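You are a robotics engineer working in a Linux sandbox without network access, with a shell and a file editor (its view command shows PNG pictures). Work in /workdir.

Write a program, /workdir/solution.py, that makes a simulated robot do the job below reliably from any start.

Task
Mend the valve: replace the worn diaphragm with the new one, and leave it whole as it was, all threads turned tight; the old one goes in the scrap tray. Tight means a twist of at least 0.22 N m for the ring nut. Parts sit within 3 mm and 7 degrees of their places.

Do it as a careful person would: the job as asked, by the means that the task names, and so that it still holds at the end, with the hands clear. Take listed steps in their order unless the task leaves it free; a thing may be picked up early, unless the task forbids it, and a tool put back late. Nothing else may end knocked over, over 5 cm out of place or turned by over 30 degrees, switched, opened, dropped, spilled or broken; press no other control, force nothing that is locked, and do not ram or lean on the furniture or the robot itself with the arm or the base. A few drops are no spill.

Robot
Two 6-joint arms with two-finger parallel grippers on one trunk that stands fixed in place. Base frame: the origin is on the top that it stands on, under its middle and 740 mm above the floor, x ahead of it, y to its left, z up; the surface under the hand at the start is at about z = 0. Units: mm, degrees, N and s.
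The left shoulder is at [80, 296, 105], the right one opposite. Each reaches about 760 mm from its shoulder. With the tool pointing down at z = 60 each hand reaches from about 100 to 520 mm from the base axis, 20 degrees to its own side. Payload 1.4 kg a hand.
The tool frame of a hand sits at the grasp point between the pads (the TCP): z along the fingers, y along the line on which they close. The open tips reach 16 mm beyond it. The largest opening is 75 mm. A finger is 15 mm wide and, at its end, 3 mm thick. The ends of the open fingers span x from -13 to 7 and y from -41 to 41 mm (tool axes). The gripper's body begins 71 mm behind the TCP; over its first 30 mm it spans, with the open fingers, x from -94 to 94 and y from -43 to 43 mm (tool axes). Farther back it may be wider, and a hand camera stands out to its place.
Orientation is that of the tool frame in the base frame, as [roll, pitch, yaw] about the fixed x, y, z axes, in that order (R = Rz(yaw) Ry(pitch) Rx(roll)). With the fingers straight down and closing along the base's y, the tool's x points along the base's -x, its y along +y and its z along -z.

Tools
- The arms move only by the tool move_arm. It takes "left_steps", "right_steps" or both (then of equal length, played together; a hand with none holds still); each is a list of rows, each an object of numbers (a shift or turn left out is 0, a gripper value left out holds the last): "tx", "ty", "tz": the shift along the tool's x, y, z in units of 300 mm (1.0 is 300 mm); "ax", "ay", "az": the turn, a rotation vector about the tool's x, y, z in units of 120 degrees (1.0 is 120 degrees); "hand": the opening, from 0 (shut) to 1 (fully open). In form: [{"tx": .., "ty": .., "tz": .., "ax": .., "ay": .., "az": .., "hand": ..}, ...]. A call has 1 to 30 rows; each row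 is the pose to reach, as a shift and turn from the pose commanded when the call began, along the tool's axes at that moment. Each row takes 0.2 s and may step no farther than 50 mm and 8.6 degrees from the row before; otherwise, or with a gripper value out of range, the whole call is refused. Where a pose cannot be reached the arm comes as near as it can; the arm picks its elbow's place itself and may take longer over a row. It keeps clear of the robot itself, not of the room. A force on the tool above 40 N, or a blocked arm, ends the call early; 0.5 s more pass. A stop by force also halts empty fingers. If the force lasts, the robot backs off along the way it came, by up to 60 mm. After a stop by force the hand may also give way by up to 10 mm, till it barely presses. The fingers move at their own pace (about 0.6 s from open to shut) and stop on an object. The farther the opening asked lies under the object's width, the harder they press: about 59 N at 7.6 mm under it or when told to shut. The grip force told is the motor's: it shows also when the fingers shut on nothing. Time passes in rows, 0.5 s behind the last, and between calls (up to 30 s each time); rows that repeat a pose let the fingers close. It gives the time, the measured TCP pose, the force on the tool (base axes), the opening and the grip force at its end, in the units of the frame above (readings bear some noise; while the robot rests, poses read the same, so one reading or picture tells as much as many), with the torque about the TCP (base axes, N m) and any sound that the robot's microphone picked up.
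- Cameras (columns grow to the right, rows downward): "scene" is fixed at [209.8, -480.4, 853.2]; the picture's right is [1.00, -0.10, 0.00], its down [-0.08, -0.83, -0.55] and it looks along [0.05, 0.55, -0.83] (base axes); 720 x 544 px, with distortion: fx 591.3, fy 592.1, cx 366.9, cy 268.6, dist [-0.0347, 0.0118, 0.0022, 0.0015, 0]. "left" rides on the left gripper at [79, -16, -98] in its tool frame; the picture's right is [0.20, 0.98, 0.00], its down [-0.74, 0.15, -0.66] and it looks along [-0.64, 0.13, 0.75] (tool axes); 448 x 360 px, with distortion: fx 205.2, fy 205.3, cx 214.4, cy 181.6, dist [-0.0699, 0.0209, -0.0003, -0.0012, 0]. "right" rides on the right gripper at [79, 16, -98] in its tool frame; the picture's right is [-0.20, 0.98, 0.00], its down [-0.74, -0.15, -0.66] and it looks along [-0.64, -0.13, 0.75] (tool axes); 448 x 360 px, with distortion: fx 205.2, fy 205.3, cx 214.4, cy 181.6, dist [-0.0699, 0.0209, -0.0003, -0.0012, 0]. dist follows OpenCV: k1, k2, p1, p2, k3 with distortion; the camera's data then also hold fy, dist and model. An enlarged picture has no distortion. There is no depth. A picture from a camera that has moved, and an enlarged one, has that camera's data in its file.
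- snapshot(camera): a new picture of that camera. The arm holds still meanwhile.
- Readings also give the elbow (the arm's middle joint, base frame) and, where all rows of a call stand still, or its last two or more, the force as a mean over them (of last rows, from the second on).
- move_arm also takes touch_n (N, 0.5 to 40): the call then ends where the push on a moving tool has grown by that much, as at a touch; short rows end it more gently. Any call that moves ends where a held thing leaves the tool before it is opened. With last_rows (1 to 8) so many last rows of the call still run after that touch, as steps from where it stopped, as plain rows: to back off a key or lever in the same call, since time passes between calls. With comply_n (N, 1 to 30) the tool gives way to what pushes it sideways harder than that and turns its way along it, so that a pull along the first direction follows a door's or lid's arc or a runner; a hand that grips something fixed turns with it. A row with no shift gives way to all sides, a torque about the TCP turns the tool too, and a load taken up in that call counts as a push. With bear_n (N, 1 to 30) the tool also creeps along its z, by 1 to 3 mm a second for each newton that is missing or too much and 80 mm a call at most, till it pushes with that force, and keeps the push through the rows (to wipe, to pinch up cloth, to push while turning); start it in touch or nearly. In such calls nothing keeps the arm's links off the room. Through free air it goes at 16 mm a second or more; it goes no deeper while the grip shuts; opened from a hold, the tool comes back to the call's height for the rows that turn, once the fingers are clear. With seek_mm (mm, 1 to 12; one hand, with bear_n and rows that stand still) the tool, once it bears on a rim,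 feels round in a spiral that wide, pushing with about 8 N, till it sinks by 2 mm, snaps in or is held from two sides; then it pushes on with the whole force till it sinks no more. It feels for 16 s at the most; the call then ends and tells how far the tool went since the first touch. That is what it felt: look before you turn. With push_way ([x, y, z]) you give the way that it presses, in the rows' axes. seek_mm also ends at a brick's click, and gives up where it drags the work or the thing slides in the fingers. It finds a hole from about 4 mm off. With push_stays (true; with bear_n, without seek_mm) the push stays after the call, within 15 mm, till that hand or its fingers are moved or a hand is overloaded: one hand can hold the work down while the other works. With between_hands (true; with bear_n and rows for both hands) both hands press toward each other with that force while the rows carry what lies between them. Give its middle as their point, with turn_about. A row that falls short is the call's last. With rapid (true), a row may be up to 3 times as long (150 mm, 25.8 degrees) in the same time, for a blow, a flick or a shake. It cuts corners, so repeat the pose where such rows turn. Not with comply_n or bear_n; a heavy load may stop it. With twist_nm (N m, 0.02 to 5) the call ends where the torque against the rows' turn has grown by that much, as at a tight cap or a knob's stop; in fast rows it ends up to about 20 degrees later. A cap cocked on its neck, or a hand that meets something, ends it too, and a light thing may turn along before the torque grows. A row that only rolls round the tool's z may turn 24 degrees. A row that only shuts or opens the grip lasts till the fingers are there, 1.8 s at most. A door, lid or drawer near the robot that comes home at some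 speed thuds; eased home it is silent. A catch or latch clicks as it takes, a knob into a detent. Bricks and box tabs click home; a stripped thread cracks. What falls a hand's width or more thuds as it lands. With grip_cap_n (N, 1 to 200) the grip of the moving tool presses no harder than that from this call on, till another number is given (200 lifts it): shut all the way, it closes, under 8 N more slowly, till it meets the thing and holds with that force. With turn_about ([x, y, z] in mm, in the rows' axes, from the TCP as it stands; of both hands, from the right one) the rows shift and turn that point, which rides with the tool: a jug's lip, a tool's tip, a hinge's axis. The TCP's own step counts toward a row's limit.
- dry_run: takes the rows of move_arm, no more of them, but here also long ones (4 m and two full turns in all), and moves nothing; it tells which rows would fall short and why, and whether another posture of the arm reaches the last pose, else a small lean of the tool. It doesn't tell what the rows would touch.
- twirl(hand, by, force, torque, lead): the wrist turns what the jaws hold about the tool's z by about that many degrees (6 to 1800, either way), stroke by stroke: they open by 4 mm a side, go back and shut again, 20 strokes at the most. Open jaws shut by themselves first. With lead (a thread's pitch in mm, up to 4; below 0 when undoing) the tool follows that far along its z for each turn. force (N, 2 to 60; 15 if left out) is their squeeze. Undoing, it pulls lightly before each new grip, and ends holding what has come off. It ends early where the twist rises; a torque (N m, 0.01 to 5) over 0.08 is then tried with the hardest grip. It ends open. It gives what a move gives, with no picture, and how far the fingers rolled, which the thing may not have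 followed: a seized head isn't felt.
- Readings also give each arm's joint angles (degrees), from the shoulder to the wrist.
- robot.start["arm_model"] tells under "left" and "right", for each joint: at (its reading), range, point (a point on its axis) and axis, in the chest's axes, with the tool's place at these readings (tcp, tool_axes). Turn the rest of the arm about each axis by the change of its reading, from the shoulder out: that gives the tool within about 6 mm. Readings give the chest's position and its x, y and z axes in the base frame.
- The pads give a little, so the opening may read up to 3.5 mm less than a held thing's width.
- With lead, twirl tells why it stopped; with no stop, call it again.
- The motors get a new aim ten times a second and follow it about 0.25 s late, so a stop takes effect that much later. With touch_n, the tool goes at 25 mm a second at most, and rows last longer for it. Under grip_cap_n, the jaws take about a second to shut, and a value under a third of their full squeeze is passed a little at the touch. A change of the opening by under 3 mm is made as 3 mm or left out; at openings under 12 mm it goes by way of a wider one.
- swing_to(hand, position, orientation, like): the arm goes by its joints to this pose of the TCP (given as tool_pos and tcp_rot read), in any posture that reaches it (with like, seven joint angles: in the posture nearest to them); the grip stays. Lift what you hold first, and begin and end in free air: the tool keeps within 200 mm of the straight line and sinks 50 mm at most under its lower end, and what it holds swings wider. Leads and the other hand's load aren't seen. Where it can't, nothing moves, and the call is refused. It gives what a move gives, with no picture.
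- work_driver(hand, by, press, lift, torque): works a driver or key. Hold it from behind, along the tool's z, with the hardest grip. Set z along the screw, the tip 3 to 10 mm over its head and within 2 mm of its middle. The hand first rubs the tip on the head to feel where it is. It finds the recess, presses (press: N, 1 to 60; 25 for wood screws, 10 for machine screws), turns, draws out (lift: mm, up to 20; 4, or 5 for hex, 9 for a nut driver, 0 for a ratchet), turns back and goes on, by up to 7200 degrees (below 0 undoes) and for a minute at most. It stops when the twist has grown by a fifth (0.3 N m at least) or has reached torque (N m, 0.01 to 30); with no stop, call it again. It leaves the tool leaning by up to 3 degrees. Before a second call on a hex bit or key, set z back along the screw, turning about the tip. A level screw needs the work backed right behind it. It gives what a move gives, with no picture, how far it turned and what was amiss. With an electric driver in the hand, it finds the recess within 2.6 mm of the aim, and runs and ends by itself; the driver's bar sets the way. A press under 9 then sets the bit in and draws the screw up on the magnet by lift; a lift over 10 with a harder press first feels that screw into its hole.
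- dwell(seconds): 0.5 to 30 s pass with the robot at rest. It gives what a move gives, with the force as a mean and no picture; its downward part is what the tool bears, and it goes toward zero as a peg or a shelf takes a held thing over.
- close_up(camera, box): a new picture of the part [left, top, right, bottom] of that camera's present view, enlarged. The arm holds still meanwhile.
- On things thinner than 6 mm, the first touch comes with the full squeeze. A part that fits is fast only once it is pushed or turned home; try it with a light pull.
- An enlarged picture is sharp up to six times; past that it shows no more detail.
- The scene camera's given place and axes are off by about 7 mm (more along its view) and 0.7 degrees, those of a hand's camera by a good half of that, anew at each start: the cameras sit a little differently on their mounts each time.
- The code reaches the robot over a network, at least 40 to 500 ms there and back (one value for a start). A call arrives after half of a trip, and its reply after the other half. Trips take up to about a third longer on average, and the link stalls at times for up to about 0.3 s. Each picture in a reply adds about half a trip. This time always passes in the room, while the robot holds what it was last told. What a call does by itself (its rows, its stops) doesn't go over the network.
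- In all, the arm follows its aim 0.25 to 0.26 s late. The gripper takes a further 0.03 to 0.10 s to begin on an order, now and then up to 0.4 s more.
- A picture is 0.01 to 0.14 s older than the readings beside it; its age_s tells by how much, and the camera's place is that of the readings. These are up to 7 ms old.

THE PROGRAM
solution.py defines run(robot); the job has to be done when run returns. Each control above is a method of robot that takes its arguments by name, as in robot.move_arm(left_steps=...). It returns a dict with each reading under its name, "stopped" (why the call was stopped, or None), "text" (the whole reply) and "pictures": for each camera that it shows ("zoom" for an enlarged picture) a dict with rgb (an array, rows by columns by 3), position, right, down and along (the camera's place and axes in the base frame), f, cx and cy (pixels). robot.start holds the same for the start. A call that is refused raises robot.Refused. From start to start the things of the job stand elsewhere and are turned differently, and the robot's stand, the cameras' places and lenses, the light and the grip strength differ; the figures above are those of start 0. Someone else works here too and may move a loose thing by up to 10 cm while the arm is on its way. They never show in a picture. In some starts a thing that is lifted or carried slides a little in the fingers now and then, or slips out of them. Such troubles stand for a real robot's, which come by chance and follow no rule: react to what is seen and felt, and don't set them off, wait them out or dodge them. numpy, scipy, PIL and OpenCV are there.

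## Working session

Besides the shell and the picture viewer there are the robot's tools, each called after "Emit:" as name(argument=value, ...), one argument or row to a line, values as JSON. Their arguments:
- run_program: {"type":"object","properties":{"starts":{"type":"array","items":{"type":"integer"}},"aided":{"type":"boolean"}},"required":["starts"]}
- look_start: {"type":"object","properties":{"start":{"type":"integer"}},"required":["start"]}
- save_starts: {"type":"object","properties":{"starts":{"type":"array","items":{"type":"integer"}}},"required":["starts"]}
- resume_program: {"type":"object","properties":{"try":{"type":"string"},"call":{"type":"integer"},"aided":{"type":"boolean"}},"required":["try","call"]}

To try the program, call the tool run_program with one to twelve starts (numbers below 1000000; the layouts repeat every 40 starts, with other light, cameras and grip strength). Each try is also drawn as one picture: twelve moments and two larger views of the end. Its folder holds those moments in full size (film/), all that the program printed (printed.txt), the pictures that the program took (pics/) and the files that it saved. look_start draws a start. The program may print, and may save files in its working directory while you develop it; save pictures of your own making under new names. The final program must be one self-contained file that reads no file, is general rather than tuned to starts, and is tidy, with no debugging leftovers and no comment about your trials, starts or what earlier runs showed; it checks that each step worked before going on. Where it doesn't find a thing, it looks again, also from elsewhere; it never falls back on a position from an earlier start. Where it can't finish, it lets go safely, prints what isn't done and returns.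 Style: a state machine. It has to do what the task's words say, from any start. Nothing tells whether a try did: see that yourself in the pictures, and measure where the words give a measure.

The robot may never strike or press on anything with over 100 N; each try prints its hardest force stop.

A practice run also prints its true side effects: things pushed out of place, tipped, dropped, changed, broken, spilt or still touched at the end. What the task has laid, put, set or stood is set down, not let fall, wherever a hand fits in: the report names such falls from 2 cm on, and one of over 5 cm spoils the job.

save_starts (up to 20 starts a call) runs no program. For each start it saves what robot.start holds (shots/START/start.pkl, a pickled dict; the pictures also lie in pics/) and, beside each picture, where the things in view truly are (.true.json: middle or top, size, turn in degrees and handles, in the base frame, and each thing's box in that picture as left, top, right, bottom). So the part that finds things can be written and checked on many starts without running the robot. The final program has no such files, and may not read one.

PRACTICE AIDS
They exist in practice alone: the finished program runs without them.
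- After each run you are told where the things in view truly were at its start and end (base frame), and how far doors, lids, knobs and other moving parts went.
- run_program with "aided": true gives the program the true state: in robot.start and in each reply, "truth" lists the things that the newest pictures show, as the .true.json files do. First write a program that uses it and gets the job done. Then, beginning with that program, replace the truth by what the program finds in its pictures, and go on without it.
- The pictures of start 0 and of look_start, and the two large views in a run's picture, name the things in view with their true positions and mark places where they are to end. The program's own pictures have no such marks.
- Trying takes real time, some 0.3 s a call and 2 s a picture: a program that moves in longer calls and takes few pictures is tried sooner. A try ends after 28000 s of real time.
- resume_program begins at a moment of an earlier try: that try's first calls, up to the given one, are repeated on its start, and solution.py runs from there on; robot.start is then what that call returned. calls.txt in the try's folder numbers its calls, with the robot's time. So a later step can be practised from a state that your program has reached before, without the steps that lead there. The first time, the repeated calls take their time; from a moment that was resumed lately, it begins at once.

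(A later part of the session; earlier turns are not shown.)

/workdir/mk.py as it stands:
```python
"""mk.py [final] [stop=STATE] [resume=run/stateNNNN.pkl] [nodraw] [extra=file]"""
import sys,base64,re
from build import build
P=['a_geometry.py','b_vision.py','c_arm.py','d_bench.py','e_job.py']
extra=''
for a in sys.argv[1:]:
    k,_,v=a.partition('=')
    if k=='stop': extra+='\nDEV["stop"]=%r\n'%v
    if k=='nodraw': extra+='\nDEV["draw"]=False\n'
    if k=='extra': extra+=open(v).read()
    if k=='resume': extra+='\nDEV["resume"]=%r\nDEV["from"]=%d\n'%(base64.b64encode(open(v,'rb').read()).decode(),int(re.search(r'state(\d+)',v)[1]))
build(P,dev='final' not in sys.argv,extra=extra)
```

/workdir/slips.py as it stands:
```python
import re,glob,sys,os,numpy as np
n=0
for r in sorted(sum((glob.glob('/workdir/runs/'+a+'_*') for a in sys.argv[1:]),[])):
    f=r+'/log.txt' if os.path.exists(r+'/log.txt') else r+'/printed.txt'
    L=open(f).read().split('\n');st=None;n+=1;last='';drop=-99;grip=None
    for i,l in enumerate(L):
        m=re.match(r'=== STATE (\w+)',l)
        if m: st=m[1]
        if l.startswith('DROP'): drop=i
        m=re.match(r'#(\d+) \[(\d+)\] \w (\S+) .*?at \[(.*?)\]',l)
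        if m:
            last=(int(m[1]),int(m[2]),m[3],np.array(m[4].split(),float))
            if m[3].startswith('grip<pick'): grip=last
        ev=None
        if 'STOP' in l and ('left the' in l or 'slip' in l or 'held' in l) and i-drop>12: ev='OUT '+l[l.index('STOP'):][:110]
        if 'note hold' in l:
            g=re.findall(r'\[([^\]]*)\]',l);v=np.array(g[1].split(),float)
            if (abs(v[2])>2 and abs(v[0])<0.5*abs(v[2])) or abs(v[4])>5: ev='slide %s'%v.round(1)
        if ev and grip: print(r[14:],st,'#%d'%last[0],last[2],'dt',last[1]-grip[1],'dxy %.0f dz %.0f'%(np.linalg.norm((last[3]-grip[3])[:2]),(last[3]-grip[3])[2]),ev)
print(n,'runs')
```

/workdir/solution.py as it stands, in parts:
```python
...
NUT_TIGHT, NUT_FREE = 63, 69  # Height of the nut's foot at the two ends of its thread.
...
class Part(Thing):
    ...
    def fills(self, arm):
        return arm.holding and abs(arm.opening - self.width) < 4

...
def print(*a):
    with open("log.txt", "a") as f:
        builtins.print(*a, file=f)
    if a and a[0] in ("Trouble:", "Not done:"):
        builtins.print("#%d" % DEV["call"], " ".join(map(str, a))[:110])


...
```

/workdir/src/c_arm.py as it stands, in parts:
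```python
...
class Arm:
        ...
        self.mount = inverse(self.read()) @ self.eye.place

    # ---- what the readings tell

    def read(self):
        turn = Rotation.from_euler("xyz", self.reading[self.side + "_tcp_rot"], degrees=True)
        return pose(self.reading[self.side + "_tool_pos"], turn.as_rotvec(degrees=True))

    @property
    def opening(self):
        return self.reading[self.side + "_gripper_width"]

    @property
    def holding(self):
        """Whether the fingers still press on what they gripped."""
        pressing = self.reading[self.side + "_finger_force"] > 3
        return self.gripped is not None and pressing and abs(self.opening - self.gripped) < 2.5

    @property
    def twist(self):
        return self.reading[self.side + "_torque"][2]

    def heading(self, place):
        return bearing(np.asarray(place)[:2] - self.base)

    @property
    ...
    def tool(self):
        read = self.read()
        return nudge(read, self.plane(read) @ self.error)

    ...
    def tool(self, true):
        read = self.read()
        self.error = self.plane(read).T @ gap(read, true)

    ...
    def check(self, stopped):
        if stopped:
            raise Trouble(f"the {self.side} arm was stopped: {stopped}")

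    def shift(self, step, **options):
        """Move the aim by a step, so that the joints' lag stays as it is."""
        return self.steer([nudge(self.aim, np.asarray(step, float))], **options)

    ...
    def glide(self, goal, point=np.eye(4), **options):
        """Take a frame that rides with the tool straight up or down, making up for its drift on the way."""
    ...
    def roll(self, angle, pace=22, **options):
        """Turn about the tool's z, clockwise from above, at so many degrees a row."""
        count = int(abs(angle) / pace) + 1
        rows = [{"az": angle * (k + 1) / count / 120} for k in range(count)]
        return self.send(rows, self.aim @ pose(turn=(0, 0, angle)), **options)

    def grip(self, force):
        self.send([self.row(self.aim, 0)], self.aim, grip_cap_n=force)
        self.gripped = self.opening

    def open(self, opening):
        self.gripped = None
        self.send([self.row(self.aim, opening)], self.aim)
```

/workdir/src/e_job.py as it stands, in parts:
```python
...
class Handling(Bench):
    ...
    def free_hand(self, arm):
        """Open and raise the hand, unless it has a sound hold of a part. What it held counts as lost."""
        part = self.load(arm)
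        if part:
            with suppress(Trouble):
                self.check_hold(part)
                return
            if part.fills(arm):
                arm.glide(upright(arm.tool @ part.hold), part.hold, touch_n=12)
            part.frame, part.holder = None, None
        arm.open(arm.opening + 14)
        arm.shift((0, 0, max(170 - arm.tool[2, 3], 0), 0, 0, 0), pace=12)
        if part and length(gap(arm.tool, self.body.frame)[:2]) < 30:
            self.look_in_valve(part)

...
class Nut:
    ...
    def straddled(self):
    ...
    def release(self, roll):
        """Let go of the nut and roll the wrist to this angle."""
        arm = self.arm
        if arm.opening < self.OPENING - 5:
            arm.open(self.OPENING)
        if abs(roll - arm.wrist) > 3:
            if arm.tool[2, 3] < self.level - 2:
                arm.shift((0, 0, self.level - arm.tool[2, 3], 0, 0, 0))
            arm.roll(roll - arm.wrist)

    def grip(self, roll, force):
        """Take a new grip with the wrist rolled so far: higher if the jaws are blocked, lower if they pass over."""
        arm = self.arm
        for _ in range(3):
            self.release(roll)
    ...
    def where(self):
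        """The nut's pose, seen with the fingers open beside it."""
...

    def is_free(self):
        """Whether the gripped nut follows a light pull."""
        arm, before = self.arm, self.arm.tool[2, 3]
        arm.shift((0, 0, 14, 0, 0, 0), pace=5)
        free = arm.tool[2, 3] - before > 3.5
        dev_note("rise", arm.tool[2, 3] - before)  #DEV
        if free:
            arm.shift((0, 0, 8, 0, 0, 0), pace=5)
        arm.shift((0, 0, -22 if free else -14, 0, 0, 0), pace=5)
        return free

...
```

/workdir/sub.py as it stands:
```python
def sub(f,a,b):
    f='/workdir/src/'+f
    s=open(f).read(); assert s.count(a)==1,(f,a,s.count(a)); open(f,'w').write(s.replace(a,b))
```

```bash
cd /workdir && grep "^#140" runs/032_start249/log.txt | cut -c1-260; for r in runs/032_*; do awk -v r=$r '/^DROP/{d=$0; n=0} /^Trouble/{if(d){printf "%s %s => ", substr(r,15), d; w=1; d=""}} w&&/TRUTH (valve|air|worn|new|return)/{k=$2; T[k]=$0} /=== STATE/{if(w){for(k in T){s=T[k]; sub(/ *TRUTH /,"",s); printf "%s; ", s}; print ""; w=0; delete T}}' $r/log.txt; done | cut -c1-260 | sed 's/\.0//g'
```

```text
#140 [199] r roll<undo<<lambda> n6 : at [232.2 -76.9  89.6] lag [-23.1 -23.4  -1.3  -6.5   5.   10.2] F [2.1, -0.3, -0.6] M [0.07, -0.03, -0.06] w 13.7 g 0.1 STOP stopped in row 6 (right hand): the held thing left the tool; the commanded pose is now the measur
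241 DROP LIFT_CYLINDER air cylinder [235.1, 88.2, 163.8] valve [317. 110.] => 
242 DROP LIFT_CYLINDER air cylinder [230.6, -114.6, 170.1] valve [ 310. -147.] => 
242 DROP FIT_CYLINDER air cylinder [263.9, -127.5, 195.2] valve [ 310. -147.] => 
243 DROP LIFT_CYLINDER air cylinder [242.4, -116.1, 137.1] valve [ 262. -203.] => 
244 DROP FIT_PISTON piston [308.2, 197, 111] valve [310. 194.] => new diaphragm ([310, 201, 75], 1) 86; valve piston ([311, 202, 91], 4) -85; 
244 DROP FIT_CYLINDER air cylinder [307.7, 193.7, 181.6] valve [310. 194.] => 
245 DROP LIFT_PISTON piston [266.4, -37.8, 53] valve [ 308. -150.] => 
246 DROP SCRAP_DIAPHRAGM worn diaphragm [276.5, -252.6, 83] valve [ 162. -156.] => 
246 DROP FIT_DIAPHRAGM new diaphragm [168.6, -72.7, 89.3] valve [ 162. -156.] => 
246 DROP FIT_PISTON piston [143.8, -42, 58.7] valve [ 162. -156.] => 
247 DROP SCRAP_DIAPHRAGM worn diaphragm [363, -73.1, 93.1] valve [312. 201.] => 
247 DROP FIT_DIAPHRAGM new diaphragm [250.7, 174.6, 112.1] valve [312. 201.] => 
247 DROP FIT_PISTON piston [261.8, 134.6, 83.3] valve [312. 201.] => 
248 DROP LIFT_CYLINDER air cylinder [317.6, 166.7, 78.7] valve [321.  19.] => 
248 DROP LIFT_PISTON piston [277.6, 6.6, 130.5] valve [321.  19.] => return spring ([200, -91, 10], 90) 143; 
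249 DROP LIFT_CYLINDER air cylinder [209.9, -100.1, 145.6] valve [210. -98.] => 
249 DROP FIT_DIAPHRAGM new diaphragm [246.3, -167.1, 84.8] valve [210. -98.] => 
249 DROP FIT_CYLINDER air cylinder [202.7, -82.8, 196.9] valve [210. -98.] => 
250 DROP LIFT_PISTON piston [220.5, 56.3, 53.9] valve [311. -95.] => return spring ([410, 223, 10], 90) -135; 
250 DROP FIT_DIAPHRAGM new diaphragm [286.2, -228.5, 52.3] valve [311. -95.] => 
250 DROP FIT_PISTON piston [294.1, -66, 128.1] valve [311. -95.] => 
251 DROP LIFT_CYLINDER air cylinder [222.6, 90.4, 139.2] valve [305.  92.] => 
251 DROP LIFT_PISTON piston [303.1, 186, 109.1] valve [305.  92.] => 
254 DROP LIFT_PISTON piston [307.7, 214.2, 56] valve [306.  88.] => 
```

```bash
cd /workdir && f(){ grep -v "  fit " | sed 's/ lag \[[^]]*\]//; s/ M \[[^]]*\]//; s/error .*//; s/\.0\b//g; s/{.bear_n[^}]*}//' | cut -c1-190; }; grep -B12 -A22 "Trouble: the air cylinder has left" runs/032_start242/log.txt | f; echo; grep -B14 -A26 "Trouble: the left arm was stopped: the held" runs/032_start244/log.txt | f
```

```text
#302 [518] l go<cross<travel n24 : at [152.9 136.1 188.7] F [0.5, 1.4, -0.8] w 75 g 0.1  
     spot left air cylinder [ 253. -119.   -0.] -> (array([ 253.6, -121.8,   -0.9]), 0.5, 0) score 0.66
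#305 [526] l go<cross<go_home n24 : at [168.3 454.8 190.3] F [1.5, -0.8, -0.2] w 75 g 0  
#306 [530] r go<cross<travel n17 : at [ 250.2 -119.2  124.2] F [0.3, -2.6, -0.1] w 65.5 g 0  
#308 [535] r go<pick<fetch n14 {'touch_n': 15}: at [ 244.3 -113.    55.2] F [0.4, -0.1, 1.4] w 65.5 g 0.1  
#310 [537] r shift<pick<fetch n3 {'touch_n': 15}: at [ 239.9 -116.    42.7] F [1, -0.7, 1] w 65.5 g 0  
        TRUTH air cylinder ([245, -128, 37], 1) -93
        TRUTH ring nut ([246, -129, 15], 6) -3
#311 [543] r grip<pick<fetch n1 {'grip_cap_n': 25}: at [ 240.5 -114.9   41.5] F [-0.3, -1.1, 3.6] w 42.7 g 26.7  
Trouble: the air cylinder has left the fingers
        TRUTH air cylinder ([245, -129, 37], 0) -93
        TRUTH ring nut ([246, -129, 14], 8) -3
#313 [545] r open<free_hand<free_hands n1 : at [ 241.2 -115.2   41.7] F [-0.5, 0.7, 1.2] w 56.7 g 0.2  
#314 [548] r shift<free_hand<free_hands n11 : at [ 238.9 -117.4  167.2] F [-1.8, -2.1, -0.7] w 56.7 g 0.1  
#315 [549] l open<free_hand<free_hands n1 : at [167.9 455.  190.2] F [0, -1, -0.2] w 75 g 0.1  
#316 [551] l shift<free_hand<free_hands n1 : at [167.9 455.  190.2] F [0.5, -0.3, 0.5] w 75 g 0  
=== STATE FIT_CYLINDER call 316 real 733 
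     spot scene air cylinder [ 230. -113.   -0.] -> (array([ 239.2, -123.7,   -6.7]), 5.2, 0) score 0.68
#320 [558] r go<cross<travel n20 : at [ 240.3 -126.9  120.8] F [-1.6, -2.6, -1.5] w 65.7 g 0.1  
#321 [560] r go<cross<travel n1 : at [ 240.4 -126.6  109.7] F [0.7, 0.7, 1.7] w 65.7 g 0.1  
     spot right air cylinder [ 240. -125.   -0.] -> (array([ 240.4, -123.8,   -0.5]), 1.3, 0) score 0.54
     spot right air cylinder [137. 452.  -0.] -> (array([137.1, 451.5,  -0. ]), 0, 0) score 0.00
     spot right air cylinder [662. 448.  -0.] -> (array([667.2, 444.3,  -0. ]), 0.1, 0) score 0.19
     spot scene air cylinder [ 229. -112.   -0.] -> (array([ 235.3, -119.3,   -2.2]), 0.5, 0) score 0.50
     spot scene air cylinder [ 615. -274.   -0.] -> (array([ 625. , -275.4,    1.1]), 0.1, 0) score 0.14
#330 [567] r go<cross<travel n1 : at [ 238.7 -129.   112.1] F [-0.1, -0.2, -3.1] w 65.7 g 0.1  

        TRUTH valve piston ([311, 198, 124], 1) -90
        TRUTH return spring ([311, 199, 145], 1) -91
#211 [284] l go<cross<travel n1 : at [309.2 194.1 126.3] F [1.6, -0.9, 2.9] w 27.6 g 24.9  
     note hold [0.9] [ 0.07 -0.01 -0.06 -0.07  0.03 -0.  ] 0 0
        TRUTH valve piston ([311, 203, 106], 0) -90
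        TRUTH return spring ([311, 204, 127], 0) -90
#214 [286] l settle<line_up<fit n4 : at [307.4 196.4 108.7] F [1, 0.7, 1.3] w 27.6 g 25.8  
DROP FIT_PISTON piston [308.2, 197, 111] valve [310. 194.]
        TRUTH new diaphragm ([310, 201, 75], 2) 86
        TRUTH valve piston ([311, 202, 92], 4) -85
        TRUTH return spring ([312, 204, 112], 4) -87
#216 [288] l settle<line_up<fit n3 : at [308.4 197.4 108.3] F [-0.3, -1, 1] w 27.1 g 21.3 STOP the held thing left the tool 
Trouble: the left arm was stopped: the held thing left the tool
     note hold [0.88] [ -0.73  -0.83 -13.36  -2.86   0.74   0.  ] 0 12
        TRUTH new diaphragm ([310, 201, 75], 1) 86
#219 [290] r open<free_hand<free_hands n1 : at [ 179.  -445.9  187.8] F [0.1, -0.5, -0.1] w 75 g 0  
        TRUTH valve piston ([311, 202, 91], 4) -85
#220 [291] r shift<free_hand<free_hands n1 : at [ 179.  -445.9  187.8] F [0.4, 1.3, -0.6] w 75 g 0.1  
=== STATE FIT_PISTON call 220 real 462 
        TRUTH new diaphragm ([310, 201, 75], 0) 85
        TRUTH valve piston ([311, 207, 115], 4) -85
        TRUTH return spring ([313, 209, 136], 4) -87
#222 [292] l go<cross<travel n2 : at [309.  202.2 131.8] F [-2.1, -0.1, -5.2] w 27.1 g 21.1  
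        TRUTH valve piston ([310, 203, 119], 1) -85
        TRUTH return spring ([312, 204, 140], 1) -87
#223 [293] l go<cross<travel n3 : at [306.8 195.8 136.3] F [2.7, 0.2, -1.9] w 27.1 g 20.9  
        TRUTH valve piston ([311, 202, 116], 1) -85
        TRUTH return spring ([312, 203, 137], 1) -87
#224 [294] l go<cross<travel n1 : at [307.6 194.9 133.2] F [2.8, -0.4, 0.9] w 27.1 g 21.8  
     note hold [0.91] [ 0.  0.  0.  0.  0. -0.] 0 0
        TRUTH valve piston ([309, 200, 107], 1) -85
```

```bash
cd /workdir && cat > /tmp/e3.py <<'EOF'
from sub import sub
sub('c_arm.py','''    @property
    def holding(self):
        """Whether the fingers still press on what they gripped."""
        pressing = self.reading[self.side + "_finger_force"] > 3
        return self.gripped is not None and pressing and abs(self.opening - self.gripped) < 2.5
''','''    @property
    def pinching(self):
        """Whether the fingers press on something."""
        return self.reading[self.side + "_finger_force"] > 3 and self.opening > 6

    @property
    def holding(self):
        """Whether they still press on what they gripped."""
        return self.gripped is not None and self.pinching and abs(self.opening - self.gripped) < 2.5
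''')
sub('e_job.py','''            if part.fills(arm):
                arm.glide(upright''','''            if arm.pinching:
                arm.glide(upright''')
sub('e_job.py','''    def is_free(self):
        """Whether the gripped nut follows a light pull."""
        arm, before = self.arm, self.arm.tool[2, 3]
''','''    def is_free(self, height):
        """Whether the gripped nut, thought to be at this height, is near the thread's end and follows a light pull."""
        if height < NUT_FREE - 0.8:
            return False
        arm, before = self.arm, self.arm.tool[2, 3]
''')
sub('e_job.py','''        arm = self.arm
        with self.straddled():
            height = self.where()[2, 3]
            for stroke in range(12):
                self.grip(self.STROKE, 40 if stroke == 0 else 25)
                for half in range(2):
                    arm.check(arm.roll(-self.STROKE))
                    height = min(height + self.PITCH * self.STROKE / 360, NUT_FREE)
                    if height > NUT_FREE - 0.8 and self.is_free():
                        return
                    arm.shift((0, 0, self.PITCH * self.STROKE / 360, 0, 0, 0))
        raise''','''        arm, rise = self.arm, self.PITCH * self.STROKE / 360
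        with self.straddled():
            height = self.where()[2, 3]
            self.grip(self.STROKE, 40)
            for _ in range(24):
                if self.is_free(height):
                    return
                if arm.wrist < -self.STROKE / 2:
                    self.grip(self.STROKE, 25)
                arm.check(arm.roll(-self.STROKE))
                arm.shift((0, 0, rise, 0, 0, 0))
                height += rise
        raise''')
EOF
PYTHONPATH=. python3 /tmp/e3.py; cat > unused.py <<'EOF'
import ast,re,collections
s=open('/workdir/solution.py').read();t=ast.parse(s)
names=[n.name for n in ast.walk(t) if isinstance(n,(ast.FunctionDef,ast.ClassDef))]+[a.asname or a.name for n in ast.walk(t) if isinstance(n,(ast.Import,ast.ImportFrom)) for a in n.names]
stores=collections.Counter();loads=collections.Counter()
for n in ast.walk(t):
    if isinstance(n,ast.Name): (stores if isinstance(n.ctx,ast.Store) else loads)[n.id]+=1
    if isinstance(n,ast.Attribute): (stores if isinstance(n.ctx,ast.Store) else loads)[n.attr]+=1
print('unused',[n for n in set(names)|set(stores) if not loads[n] and not n.startswith('_')])
for f in ast.walk(t):
    if isinstance(f,ast.FunctionDef):
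        L={n.id for n in ast.walk(f) if isinstance(n,ast.Name) and isinstance(n.ctx,ast.Load)}
        S={n.id for n in ast.walk(f) if isinstance(n,ast.Name) and isinstance(n.ctx,ast.Store)}|{a.arg for a in f.args.args}
        if S-L-{'_','self'}: print(f.name,S-L-{'_','self'})
print(len(s.splitlines()),'lines; long',[(i+1,len(l)) for i,l in enumerate(s.splitlines()) if len(l)>120], re.findall(r'(?i)dev|truth|debug',s))
EOF
python3 mk.py final && python3 unused.py; python3 mk.py
```

```text
unused ['auto']
1499 lines; long [] []
```

Emit:
run_program(
  starts=[280,281,282,283,284,286,288,289,294,303,304,307],
  aided=true,
)

```text
start 280: the program ran to its end; ended at 530 s after 340 calls; force stops 0; side effects: none; picture: runs/033_start280/film.png
truly, at the start (base frame, mm): new diaphragm middle [318.0, 217.0, 13.0], turned -49.0 degrees; air cylinder middle [310.0, 100.0, 107.0], turned -90.0 degrees; ring nut middle [310.0, 100.0, 72.0], turned -90.0 degrees; scrap tray top [370.0, -230.0, 4.0], turned -90.0 degrees; scrap tray middle [370.0, -230.0, 16.0], turned -90.0 degrees; leaflet middle [528.0, 212.0, 133.0], turned -71.0 degrees
truly, at the end (base frame, mm): air cylinder middle [309.0, 100.0, 107.0], turned -90.0 degrees; ring nut middle [310.0, 100.0, 72.0], turned -63.0 degrees; worn diaphragm middle [372.0, -230.0, 17.0], turned 164.0 degrees; scrap tray top [370.0, -230.0, 4.0], turned -90.0 degrees; scrap tray middle [370.0, -230.0, 16.0], turned -90.0 degrees; leaflet middle [528.0, 212.0, 133.0], turned -71.0 degrees

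start 281: the program ran to its end; ended at 462 s after 320 calls; force stops 0; side effects: none; picture: runs/033_start281/film.png
truly, at the start (base frame, mm): new diaphragm middle [240.0, -72.0, 13.0], turned -49.0 degrees; air cylinder middle [310.0, 100.0, 107.0], turned -90.0 degrees; ring nut middle [310.0, 100.0, 72.0], turned -90.0 degrees; scrap tray top [309.0, -184.0, 4.0], turned -15.0 degrees; scrap tray middle [309.0, -184.0, 16.0], turned -15.0 degrees; leaflet middle [638.0, -16.0, 133.0], turned -103.0 degrees
truly, at the end (base frame, mm): air cylinder middle [309.0, 100.0, 107.0], turned -87.0 degrees; ring nut middle [310.0, 100.0, 72.0], turned -57.0 degrees; scrap tray middle [309.0, -184.0, 16.0], turned -15.0 degrees

start 282: the program ran to its end; ended at 521 s after 306 calls; force stops 0; side effects: none; picture: runs/033_start282/film.png
truly, at the start (base frame, mm): new diaphragm middle [424.0, -264.0, 13.0], turned 122.0 degrees; air cylinder middle [310.0, -150.0, 107.0], turned -90.0 degrees; ring nut middle [310.0, -150.0, 72.0], turned -90.0 degrees; scrap tray top [370.0, -480.0, 4.0], turned -90.0 degrees; scrap tray middle [370.0, -480.0, 16.0], turned -90.0 degrees; leaflet middle [617.0, -185.0, 133.0], turned -86.0 degrees
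truly, at the end (base frame, mm): air cylinder middle [310.0, -150.0, 107.0], turned -90.0 degrees; ring nut middle [310.0, -150.0, 72.0], turned -63.0 degrees; worn diaphragm middle [372.0, -482.0, 17.0], turned -153.0 degrees; scrap tray top [370.0, -480.0, 4.0], turned -90.0 degrees; scrap tray middle [370.0, -480.0, 16.0], turned -90.0 degrees

start 283: the program ran to its end; ended at 437 s after 327 calls; force stops 0; side effects: none; picture: runs/033_start283/film.png
truly, at the start (base frame, mm): new diaphragm middle [217.0, -481.0, 13.0], turned -56.0 degrees; air cylinder middle [260.0, -200.0, 107.0], turned -90.0 degrees; ring nut middle [260.0, -200.0, 72.0], turned -90.0 degrees; scrap tray top [303.0, -357.0, 4.0], turned 147.0 degrees; scrap tray middle [303.0, -357.0, 16.0], turned 147.0 degrees; leaflet middle [537.0, -268.0, 133.0], turned -90.0 degrees
truly, at the end (base frame, mm): air cylinder middle [261.0, -200.0, 107.0], turned -91.0 degrees; ring nut middle [260.0, -200.0, 72.0], turned -72.0 degrees; worn diaphragm middle [304.0, -359.0, 17.0], turned -130.0 degrees; scrap tray top [303.0, -357.0, 4.0], turned 147.0 degrees; scrap tray middle [303.0, -357.0, 16.0], turned 147.0 degrees; leaflet middle [537.0, -268.0, 133.0], turned -90.0 degrees

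start 284: the program ran to its end; ended at 444 s after 322 calls; force stops 0; side effects: none; picture: runs/033_start284/film.png
truly, at the start (base frame, mm): new diaphragm middle [372.0, 75.0, 13.0], turned 92.0 degrees; air cylinder middle [310.0, 200.0, 107.0], turned -90.0 degrees; ring nut middle [310.0, 200.0, 72.0], turned -90.0 degrees; scrap tray top [370.0, -130.0, 4.0], turned -90.0 degrees; scrap tray middle [370.0, -130.0, 16.0], turned -90.0 degrees; leaflet middle [568.0, 63.0, 133.0], turned -91.0 degrees
truly, at the end (base frame, mm): air cylinder middle [310.0, 200.0, 107.0], turned -91.0 degrees; ring nut middle [310.0, 200.0, 72.0], turned -19.0 degrees; scrap tray middle [370.0, -130.0, 16.0], turned -90.0 degrees

start 286: the program ran to its end; ended at 469 s after 334 calls; force stops 0; side effects: none; picture: runs/033_start286/film.png
truly, at the start (base frame, mm): new diaphragm middle [173.0, -31.0, 13.0], turned -64.0 degrees; air cylinder middle [160.0, -150.0, 107.0], turned -90.0 degrees; ring nut middle [160.0, -150.0, 72.0], turned -90.0 degrees; scrap tray top [220.0, -480.0, 4.0], turned -90.0 degrees; leaflet middle [448.0, -116.0, 133.0], turned -102.0 degrees; scrap tray middle [220.0, -480.0, 16.0], turned -90.0 degrees
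truly, at the end (base frame, mm): air cylinder middle [160.0, -150.0, 107.0], turned -90.0 degrees; ring nut middle [160.0, -150.0, 72.0], turned -52.0 degrees; worn diaphragm middle [218.0, -484.0, 17.0], turned 164.0 degrees; scrap tray top [220.0, -480.0, 4.0], turned -90.0 degrees; scrap tray middle [220.0, -480.0, 16.0], turned -90.0 degrees

start 288: the program ran to its end; ended at 478 s after 309 calls; force stops 0; side effects: none; picture: runs/033_start288/film.png
truly, at the start (base frame, mm): new diaphragm middle [191.0, 74.0, 13.0], turned -155.0 degrees; air cylinder middle [310.0, 0.0, 107.0], turned -90.0 degrees; ring nut middle [310.0, 0.0, 72.0], turned -90.0 degrees; scrap tray top [248.0, -173.0, 4.0], turned -171.0 degrees; scrap tray middle [248.0, -173.0, 16.0], turned -171.0 degrees; leaflet middle [536.0, -65.0, 133.0], turned -110.0 degrees
truly, at the end (base frame, mm): air cylinder middle [310.0, -1.0, 107.0], turned -92.0 degrees; ring nut middle [310.0, 0.0, 72.0], turned -62.0 degrees; worn diaphragm middle [248.0, -173.0, 17.0], turned -104.0 degrees; scrap tray top [248.0, -173.0, 4.0], turned -171.0 degrees; scrap tray middle [248.0, -173.0, 16.0], turned -171.0 degrees

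start 289: the program ran to its end; ended at 501 s after 308 calls; force stops 0; side effects: none; picture: runs/033_start289/film.png
truly, at the start (base frame, mm): new diaphragm middle [285.0, -277.0, 13.0], turned 99.0 degrees; air cylinder middle [210.0, -100.0, 107.0], turned -90.0 degrees; ring nut middle [210.0, -100.0, 72.0], turned -90.0 degrees; scrap tray top [270.0, -430.0, 4.0], turned -90.0 degrees; scrap tray middle [270.0, -430.0, 16.0], turned -90.0 degrees; leaflet middle [509.0, -42.0, 133.0], turned -72.0 degrees
truly, at the end (base frame, mm): air cylinder middle [210.0, -100.0, 107.0], turned -91.0 degrees; ring nut middle [210.0, -100.0, 72.0], turned -63.0 degrees; worn diaphragm middle [272.0, -432.0, 17.0], turned -175.0 degrees; scrap tray top [270.0, -430.0, 4.0], turned -90.0 degrees; scrap tray middle [270.0, -430.0, 16.0], turned -90.0 degrees

start 294: the program ran to its end; ended at 435 s after 320 calls; force stops 0; side effects: none; picture: runs/033_start294/film.png
truly, at the start (base frame, mm): new diaphragm middle [139.0, -24.0, 13.0], turned 77.0 degrees; air cylinder middle [310.0, 100.0, 107.0], turned -90.0 degrees; ring nut middle [310.0, 100.0, 72.0], turned -90.0 degrees; scrap tray top [372.0, -62.0, 4.0], turned -97.0 degrees; leaflet middle [584.0, 187.0, 133.0], turned -80.0 degrees; scrap tray middle [372.0, -62.0, 16.0], turned -97.0 degrees
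truly, at the end (base frame, mm): air cylinder middle [309.0, 99.0, 107.0], turned -92.0 degrees; ring nut middle [310.0, 100.0, 72.0], turned -65.0 degrees; worn diaphragm middle [371.0, -64.0, 17.0], turned -101.0 degrees; scrap tray top [372.0, -62.0, 4.0], turned -97.0 degrees

start 303: the program ran to its end; ended at 581 s after 318 calls; force stops 0; side effects: none; picture: runs/033_start303/film.png
truly, at the start (base frame, mm): new diaphragm middle [395.0, -407.0, 13.0], turned -4.0 degrees; air cylinder middle [310.0, -200.0, 107.0], turned -90.0 degrees; ring nut middle [310.0, -200.0, 72.0], turned -90.0 degrees; scrap tray top [263.0, -414.0, 4.0], turned 120.0 degrees; leaflet middle [601.0, -254.0, 133.0], turned -90.0 degrees; scrap tray middle [263.0, -414.0, 16.0], turned 120.0 degrees
truly, at the end (base frame, mm): air cylinder middle [311.0, -200.0, 107.0], turned -90.0 degrees; ring nut middle [310.0, -200.0, 72.0], turned -61.0 degrees; worn diaphragm middle [266.0, -417.0, 17.0], turned -141.0 degrees; scrap tray top [263.0, -414.0, 4.0], turned 120.0 degrees; scrap tray middle [263.0, -414.0, 16.0], turned 120.0 degrees

start 304: the program ran to its end; ended at 498 s after 343 calls; force stops 0; side effects: none; picture: runs/033_start304/film.png
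truly, at the start (base frame, mm): new diaphragm middle [142.0, 46.0, 13.0], turned 56.0 degrees; air cylinder middle [310.0, 200.0, 107.0], turned -90.0 degrees; ring nut middle [310.0, 200.0, 72.0], turned -90.0 degrees; scrap tray top [256.0, -90.0, 4.0], turned -106.0 degrees; leaflet middle [590.0, 214.0, 133.0], turned -109.0 degrees; scrap tray middle [256.0, -90.0, 16.0], turned -106.0 degrees
truly, at the end (base frame, mm): air cylinder middle [309.0, 200.0, 107.0], turned -85.0 degrees; ring nut middle [310.0, 200.0, 72.0], turned -55.0 degrees; worn diaphragm middle [256.0, -93.0, 17.0], turned -132.0 degrees; scrap tray middle [256.0, -90.0, 16.0], turned -106.0 degrees

start 307: the program ran to its end; ended at 430 s after 311 calls; force stops 0; side effects: none; picture: runs/033_start307/film.png
truly, at the start (base frame, mm): new diaphragm middle [365.0, -350.0, 13.0], turned -71.0 degrees; air cylinder middle [310.0, -150.0, 107.0], turned -90.0 degrees; ring nut middle [310.0, -150.0, 72.0], turned -90.0 degrees; scrap tray top [370.0, -480.0, 4.0], turned -90.0 degrees; scrap tray middle [370.0, -480.0, 16.0], turned -90.0 degrees; leaflet middle [649.0, -178.0, 133.0], turned -84.0 degrees
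truly, at the end (base frame, mm): air cylinder middle [311.0, -150.0, 107.0], turned -90.0 degrees; ring nut middle [310.0, -150.0, 72.0], turned -63.0 degrees; worn diaphragm middle [370.0, -484.0, 17.0], turned -151.0 degrees; scrap tray top [370.0, -480.0, 4.0], turned -90.0 degrees; scrap tray middle [370.0, -480.0, 16.0], turned -90.0 degrees
```

```bash
cd /workdir; python3 scan.py 033; python3 seatstat.py 033; python3 slips.py 033; grep -h "note rise" runs/033*/log.txt | awk '{printf "%.1f ",$3}'
```

```text
033_start280 | Done: hands clear | #139 stands [ 1.37 -0.14  4.26 -0.5  -0.
033_start281 | Done: hands clear | 
033_start282 | Done: hands clear | 
033_start283 | Done: hands clear | 
033_start284 | Done: hands clear | 
033_start286 | Done: hands clear | #143 stands [-0.36  1.54  6.26  0.15  0.; #247 hold 0.61 [0.79, 0.88, 0.11, 1.0, -0.94]
033_start288 | Done: hands clear | 
033_start289 | Done: hands clear | 
033_start294 | Done: hands clear | 
033_start303 | Done: hands clear | 
033_start304 | Done: hands clear | 
033_start307 | Done: hands clear | #162 new diaphragm moved [ 51. -21.   0.]
FIT_DIAPHRAGM 12 est miss [-0.3  -0.07 -0.4 ] [0.29 0.45 0.14] true-est [-0.   -0.03  0.4 ] [0.37 0.28 0.14] caught 0
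[]
FIT_PISTON 12 est miss [-0.82 -0.23 -0.29] [0.48 0.62 0.69] true-est [0.68 0.11 0.29] [0.42 0.31 0.69] caught 0
[]
FIT_CYLINDER 12 est miss [-0.37 -0.03 -0.38] [0.56 0.36 0.23] true-est [ 0.2  -0.01  0.38] [0.54 0.34 0.23] caught 0
[]
12 runs
0.6 0.7 0.7 1.0 7.5 0.3 0.5 0.4 0.6 11.3 2.5 0.6 0.9 9.2 0.8 0.9 0.9 0.7 7.2 1.7 0.4 2.0 6.8 1.4 0.9 0.9 7.6 1.2 0.5 1.0 7.8 0.5 1.1 8.0 0.6 0.9 0.8 0.9 8.0 0.5 0.6 0.5 0.8 5.9 0.2 0.8 0.7 0.8 6.2 0.6 1.0 0.5 0.6 9.1 
```

```bash
cd /workdir && for s in 284 289 283; do echo == $s; awk '/STATE TIGHTEN_NUT/{c++} c>=1' runs/033_start$s/log.txt | grep "TRUTH ring\|roll<run_down\|roll<pull_up\|note nut\|grip<grip" | awk '/TRUTH/{y=$NF; z=$6; next} /note/{print;next} {match($0,/M \[[^]]*\]/); m=substr($0,RSTART,RLENGTH); n=split(m,a,","); sub(/\]/,"",a[3]); printf "%s(y%s z%s M%s%s) ", substr($4,1,8), y, substr(z,1,2), a[3], /STOP/?" STOP":""}'; done; grep -B7 -A3 "note hold \[0.61" runs/033_start286/log.txt | cut -c1-200; grep -B4 -A5 "6.26" runs/033_start286/log.txt | cut -c1-200;  grep -h "note hold" runs/03[13]_*/log.txt | awk '{gsub(/[\[\]]/,"",$3); print int($3*20)/20}' | sort | uniq -c
```

```text
== 284
grip<gri(y z M -0.01) roll<run(y142.0 z77 M 0.14) grip<gri(y142.0 z77 M -0.04) roll<run(y-77.0 z76 M 0.1) grip<gri(y-77.0 z76 M -0.07) roll<run(y65.0 z76 M 0.14) grip<gri(y65.0 z76 M -0.07) roll<run(y-152.0 z75 M 0.11) grip<gri(y-152.0 z75 M -0.01) roll<run(y-9.0 z74 M 0.09) grip<gri(y-9.0 z74 M -0.05) roll<run(y132.0 z73 M 0.07) grip<gri(y132.0 z73 M -0.11) roll<run(y-3.0 z72 M -0.05 STOP) grip<gri(y-3.0 z72 M -0.07) roll<pul(y-3.0 z72 M 0.1) roll<pul(y-5.0 z72 M 0.16) roll<pul(y-7.0 z72 M 0.14) roll<pul(y-9.0 z72 M 0.1) roll<pul(y-11.0 z72 M 0.09) roll<pul(y-13.0 z72 M 0.15) roll<pul(y-15.0 z72 M 0.12) roll<pul(y-17.0 z72 M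 0.1) roll<pul(y-19.0 z72 M 0.13) roll<pul(y-19.0 z72 M 0.4) roll<pul(y-19.0 z72 M 0.36) roll<pul(y-19.0 z72 M 0.31) roll<pul(y-19.0 z72 M 0.21) roll<pul(y-19.0 z72 M 0.3) grip<gri(y-19.0 z72 M 0.02) roll<run(y-19.0 z72 M -0.17 STOP) grip<gri(y-19.0 z72 M 0.02) roll<pul(y-19.0 z72 M 0.21) roll<pul(y-19.0 z72 M 0.24) roll<pul(y-19.0 z72 M 0.33) roll<pul(y-19.0 z72 M 0.57)      note nut [307.59 192.02  63.55] 0.15892131497654927
== 289
grip<gri(y z M 0.0) roll<run(y141.0 z77 M 0.16) grip<gri(y141.0 z77 M -0.05) roll<run(y-77.0 z76 M 0.13) grip<gri(y-77.0 z76 M 0.0) roll<run(y67.0 z76 M 0.12) grip<gri(y67.0 z76 M -0.03) roll<run(y-152.0 z75 M 0.11) grip<gri(y-152.0 z75 M -0.07) roll<run(y-10.0 z74 M 0.1) grip<gri(y-10.0 z74 M 0.0) roll<run(y134.0 z73 M 0.1) grip<gri(y134.0 z73 M -0.02) roll<run(y-61.0 z72 M -0.14 STOP) grip<gri(y-61.0 z72 M -0.04) roll<pul(y-61.0 z72 M 0.21) roll<pul(y-61.0 z72 M 0.37) roll<pul(y-61.0 z72 M 0.44) roll<pul(y-62.0 z72 M 0.44) roll<pul(y-62.0 z72 M 0.38) roll<pul(y-62.0 z72 M 0.27) roll<pul(y-62.0 z72 M 0.37) roll<pul(y-62.0 z72 M 0.51)      note nut [208.95 -97.79  63.06] 0.3607078748001362
== 283
grip<gri(y z M 0.02) roll<run(y132.0 z77 M 0.1) grip<gri(y132.0 z77 M -0.03) roll<run(y-87.0 z76 M 0.16) grip<gri(y-85.0 z76 M -0.03) roll<run(y60.0 z76 M 0.12) grip<gri(y60.0 z76 M -0.02) roll<run(y-160.0 z75 M 0.14) grip<gri(y-160.0 z75 M -0.06) roll<run(y-19.0 z74 M 0.14) grip<gri(y-19.0 z74 M 0.02) roll<run(y123.0 z73 M 0.09) grip<gri(y124.0 z73 M -0.04) roll<run(y-70.0 z72 M -0.36 STOP) grip<gri(y-70.0 z72 M 0.0) roll<pul(y-70.0 z72 M 0.28) roll<pul(y-70.0 z72 M 0.42) roll<pul(y-70.0 z72 M 0.41) roll<pul(y-70.0 z72 M 0.41) roll<pul(y-70.0 z72 M 0.38) roll<pul(y-70.0 z72 M 0.35) roll<pul(y-70.0 z72 M 0.27) roll<pul(y-70.0 z72 M 0.21) roll<pul(y-71.0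 z72 M 0.3) roll<pul(y-71.0 z72 M 0.46) roll<pul(y-72.0 z72 M 0.53)      note nut [ 261.72 -202.88   63.43] 0.05474614896804111
#247 [330] r shift<pick<fetch n4 : at [253.6 -65.9  58.4] lag [ 1.6  2.2 13.3  1.  -1.2  0.1] F [1.0, 0.4, -3.5] M [0.07, -0.01, 0.03] w 36.1 g 23.8  
     fit 92 check_hold  n 147 inl 0.59 x [ 0.46  0.53  0.1   1.   -0.94 -0.  ] sd [0.48 0.2  0.52 0.57 1.51 0.01]
     fit 93 check_hold  n 149 inl 0.67 x [-0.06  0.42  2.07  1.21 -3.21  0.  ] sd [0.59 0.18 0.62 0.53 1.54 0.01]
     fit 94 check_hold  n 146 inl 0.58 x [ 0.34  0.43 10.39  0.58 -2.15 -0.  ] sd [0.6  0.24 0.61 0.7  2.06 0.01]
     fit 95 check_hold  n 153 inl 0.15 x [-0.2  -0.1  -0.54  0.31 -3.53  0.  ] sd [0.9  0.35 2.19 0.81 3.44 0.01]
     fit 96 check_hold  n 151 inl 0.07 x [-0.04 -0.05 -0.51  0.05 -0.5   0.  ] sd [0.95 0.41 2.04 0.92 4.56 0.01]
     fit 97 check_hold  n 155 inl 0.67 x [ 0.38  0.34 -0.2   1.77 -2.22 -0.  ] sd [0.65 0.18 0.58 0.52 1.63 0.01]
     note hold [0.61] [ 0.79  0.88  0.11  1.   -0.94 -0.  ] 0 12
        TRUTH air cylinder ([165.0, -146.0, 192.0], 1) -91.0
        TRUTH ring nut ([165.0, -145.0, 157.0], 1) -1.0
#249 [334] r go<cross<travel n11 : at [ 165.4 -156.5  192.5] lag [-4.4 -2.6 -4.  -0.3  0.9  0.8] F [2.7, 2.3, 1.9] M [0.0, -0.05, -0.1] w 36.1 g 23.5  
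#142 [208] r go<set_down<park n2 : at [129.6  68.4  33.7] lag [-0.2 -1.2 -5.9 -0.1 -0.2  0.3] F [0.1, 1.6, 1.8] M [-0.06, 0.02, -0.04] w 27.6 g 22.5  
        TRUTH valve piston ([128.0, 75.0, 15.0], 0) -66.0
        TRUTH return spring ([128.0, 74.0, 36.0], 0) -66.0
#143 [210] r bear<set_down<park n10 {'bear_n': 3, 'push_way': [0.2656736584760959, 0.000527601508500783, 0.9640628759726074]}: at [129.1  68.7  24.1] lag [ 0.4 -0.9  6.7 -0.1 -0.2  0.3] F [1.6, 0.7, 5
     note stands [-0.36  1.54  6.26  0.15  0.23 -0.34]
        TRUTH valve piston ([128.0, 74.0, 15.0], 0) -66.0
#144 [212] r open<let_go<set_down n1 : at [129.7  68.7  24.3] lag [-0.4 -0.4  2.8 -0.1 -0.2  0.4] F [-0.5, -0.8, -0.9] M [-0.02, 0.02, 0.03] w 43.5 g 0.1  
#145 [214] r shift<let_go<set_down n10 : at [130.   67.   86.1] lag [-0.7  1.3 20.   1.1 -0.5  0.1] F [-0.1, 0.0, -2.6] M [0.05, 0.01, 0.01] w 43.5 g 0.1  
     fit 56 measure  n 166 inl 0.92 x [-1.   -2.04  0.65 -0.01 -0.2  -0.  ] sd [0.33 0.07 0.57 0.44 0.41 0.01]
Done: piston and spring taken out
--
     note hold [1.] [ 0.  0.  0. -0. -0. -0.] 0 0
        TRUTH worn diaphragm ([218.0, -484.0, 29.0], 3) 164.0
#161 [235] r go<set_down<scrap n4 : at [ 215.  -478.8   41.9] lag [-0.2  2.5 -3.3  0.2  0.2 -0.2] F [-0.5, -0.3, 3.2] M [0.08, 0.06, -0.01] w 13.2 g 21.8  
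        TRUTH worn diaphragm ([218.0, -485.0, 18.0], 3) 164.0
#162 [237] r bear<set_down<scrap n10 {'bear_n': 3, 'push_way': [0.2617399958906326, 0.004071356723929922, 0.9651298351028209]}: at [ 215.3 -479.2   30.3] lag [-0.5  2.2  9.2  0.2  0.2 -0.3] F [0.3, -0
     note stands [ 0.63 -3.01  1.74 -0.22 -0.17  0.34]
        TRUTH worn diaphragm ([218.0, -484.0, 17.0], 0) 164.0
#163 [238] r open<let_go<set_down n1 : at [ 215.3 -479.3   28.4] lag [-0.1  0.8  4.8  0.2  0.2 -0.3] F [0.9, -0.8, 2.8] M [0.08, 0.05, -0.02] w 23.1 g 0.1  
#164 [240] r shift<let_go<set_down n6 : at [ 213.8 -477.3   66.6] lag [ 1.4 -1.5 11.8 -0.6 -0.5 -0.1] F [-1.2, 1.6, -3.5] M [-0.06, -0.03, -0.01] w 23.1 g 0.0  
     fit 62 measure  n 213 inl 1.00 x [ 0.54 -0.07  0.69  0.29 -0.07 -0.04] sd [0.11 0.16 0.27 0.48 0.34 0.19]
      1 0.6
     18 0.7
     64 0.75
     63 0.8
     88 0.85
     59 0.9
     78 0.95
     26 1
```

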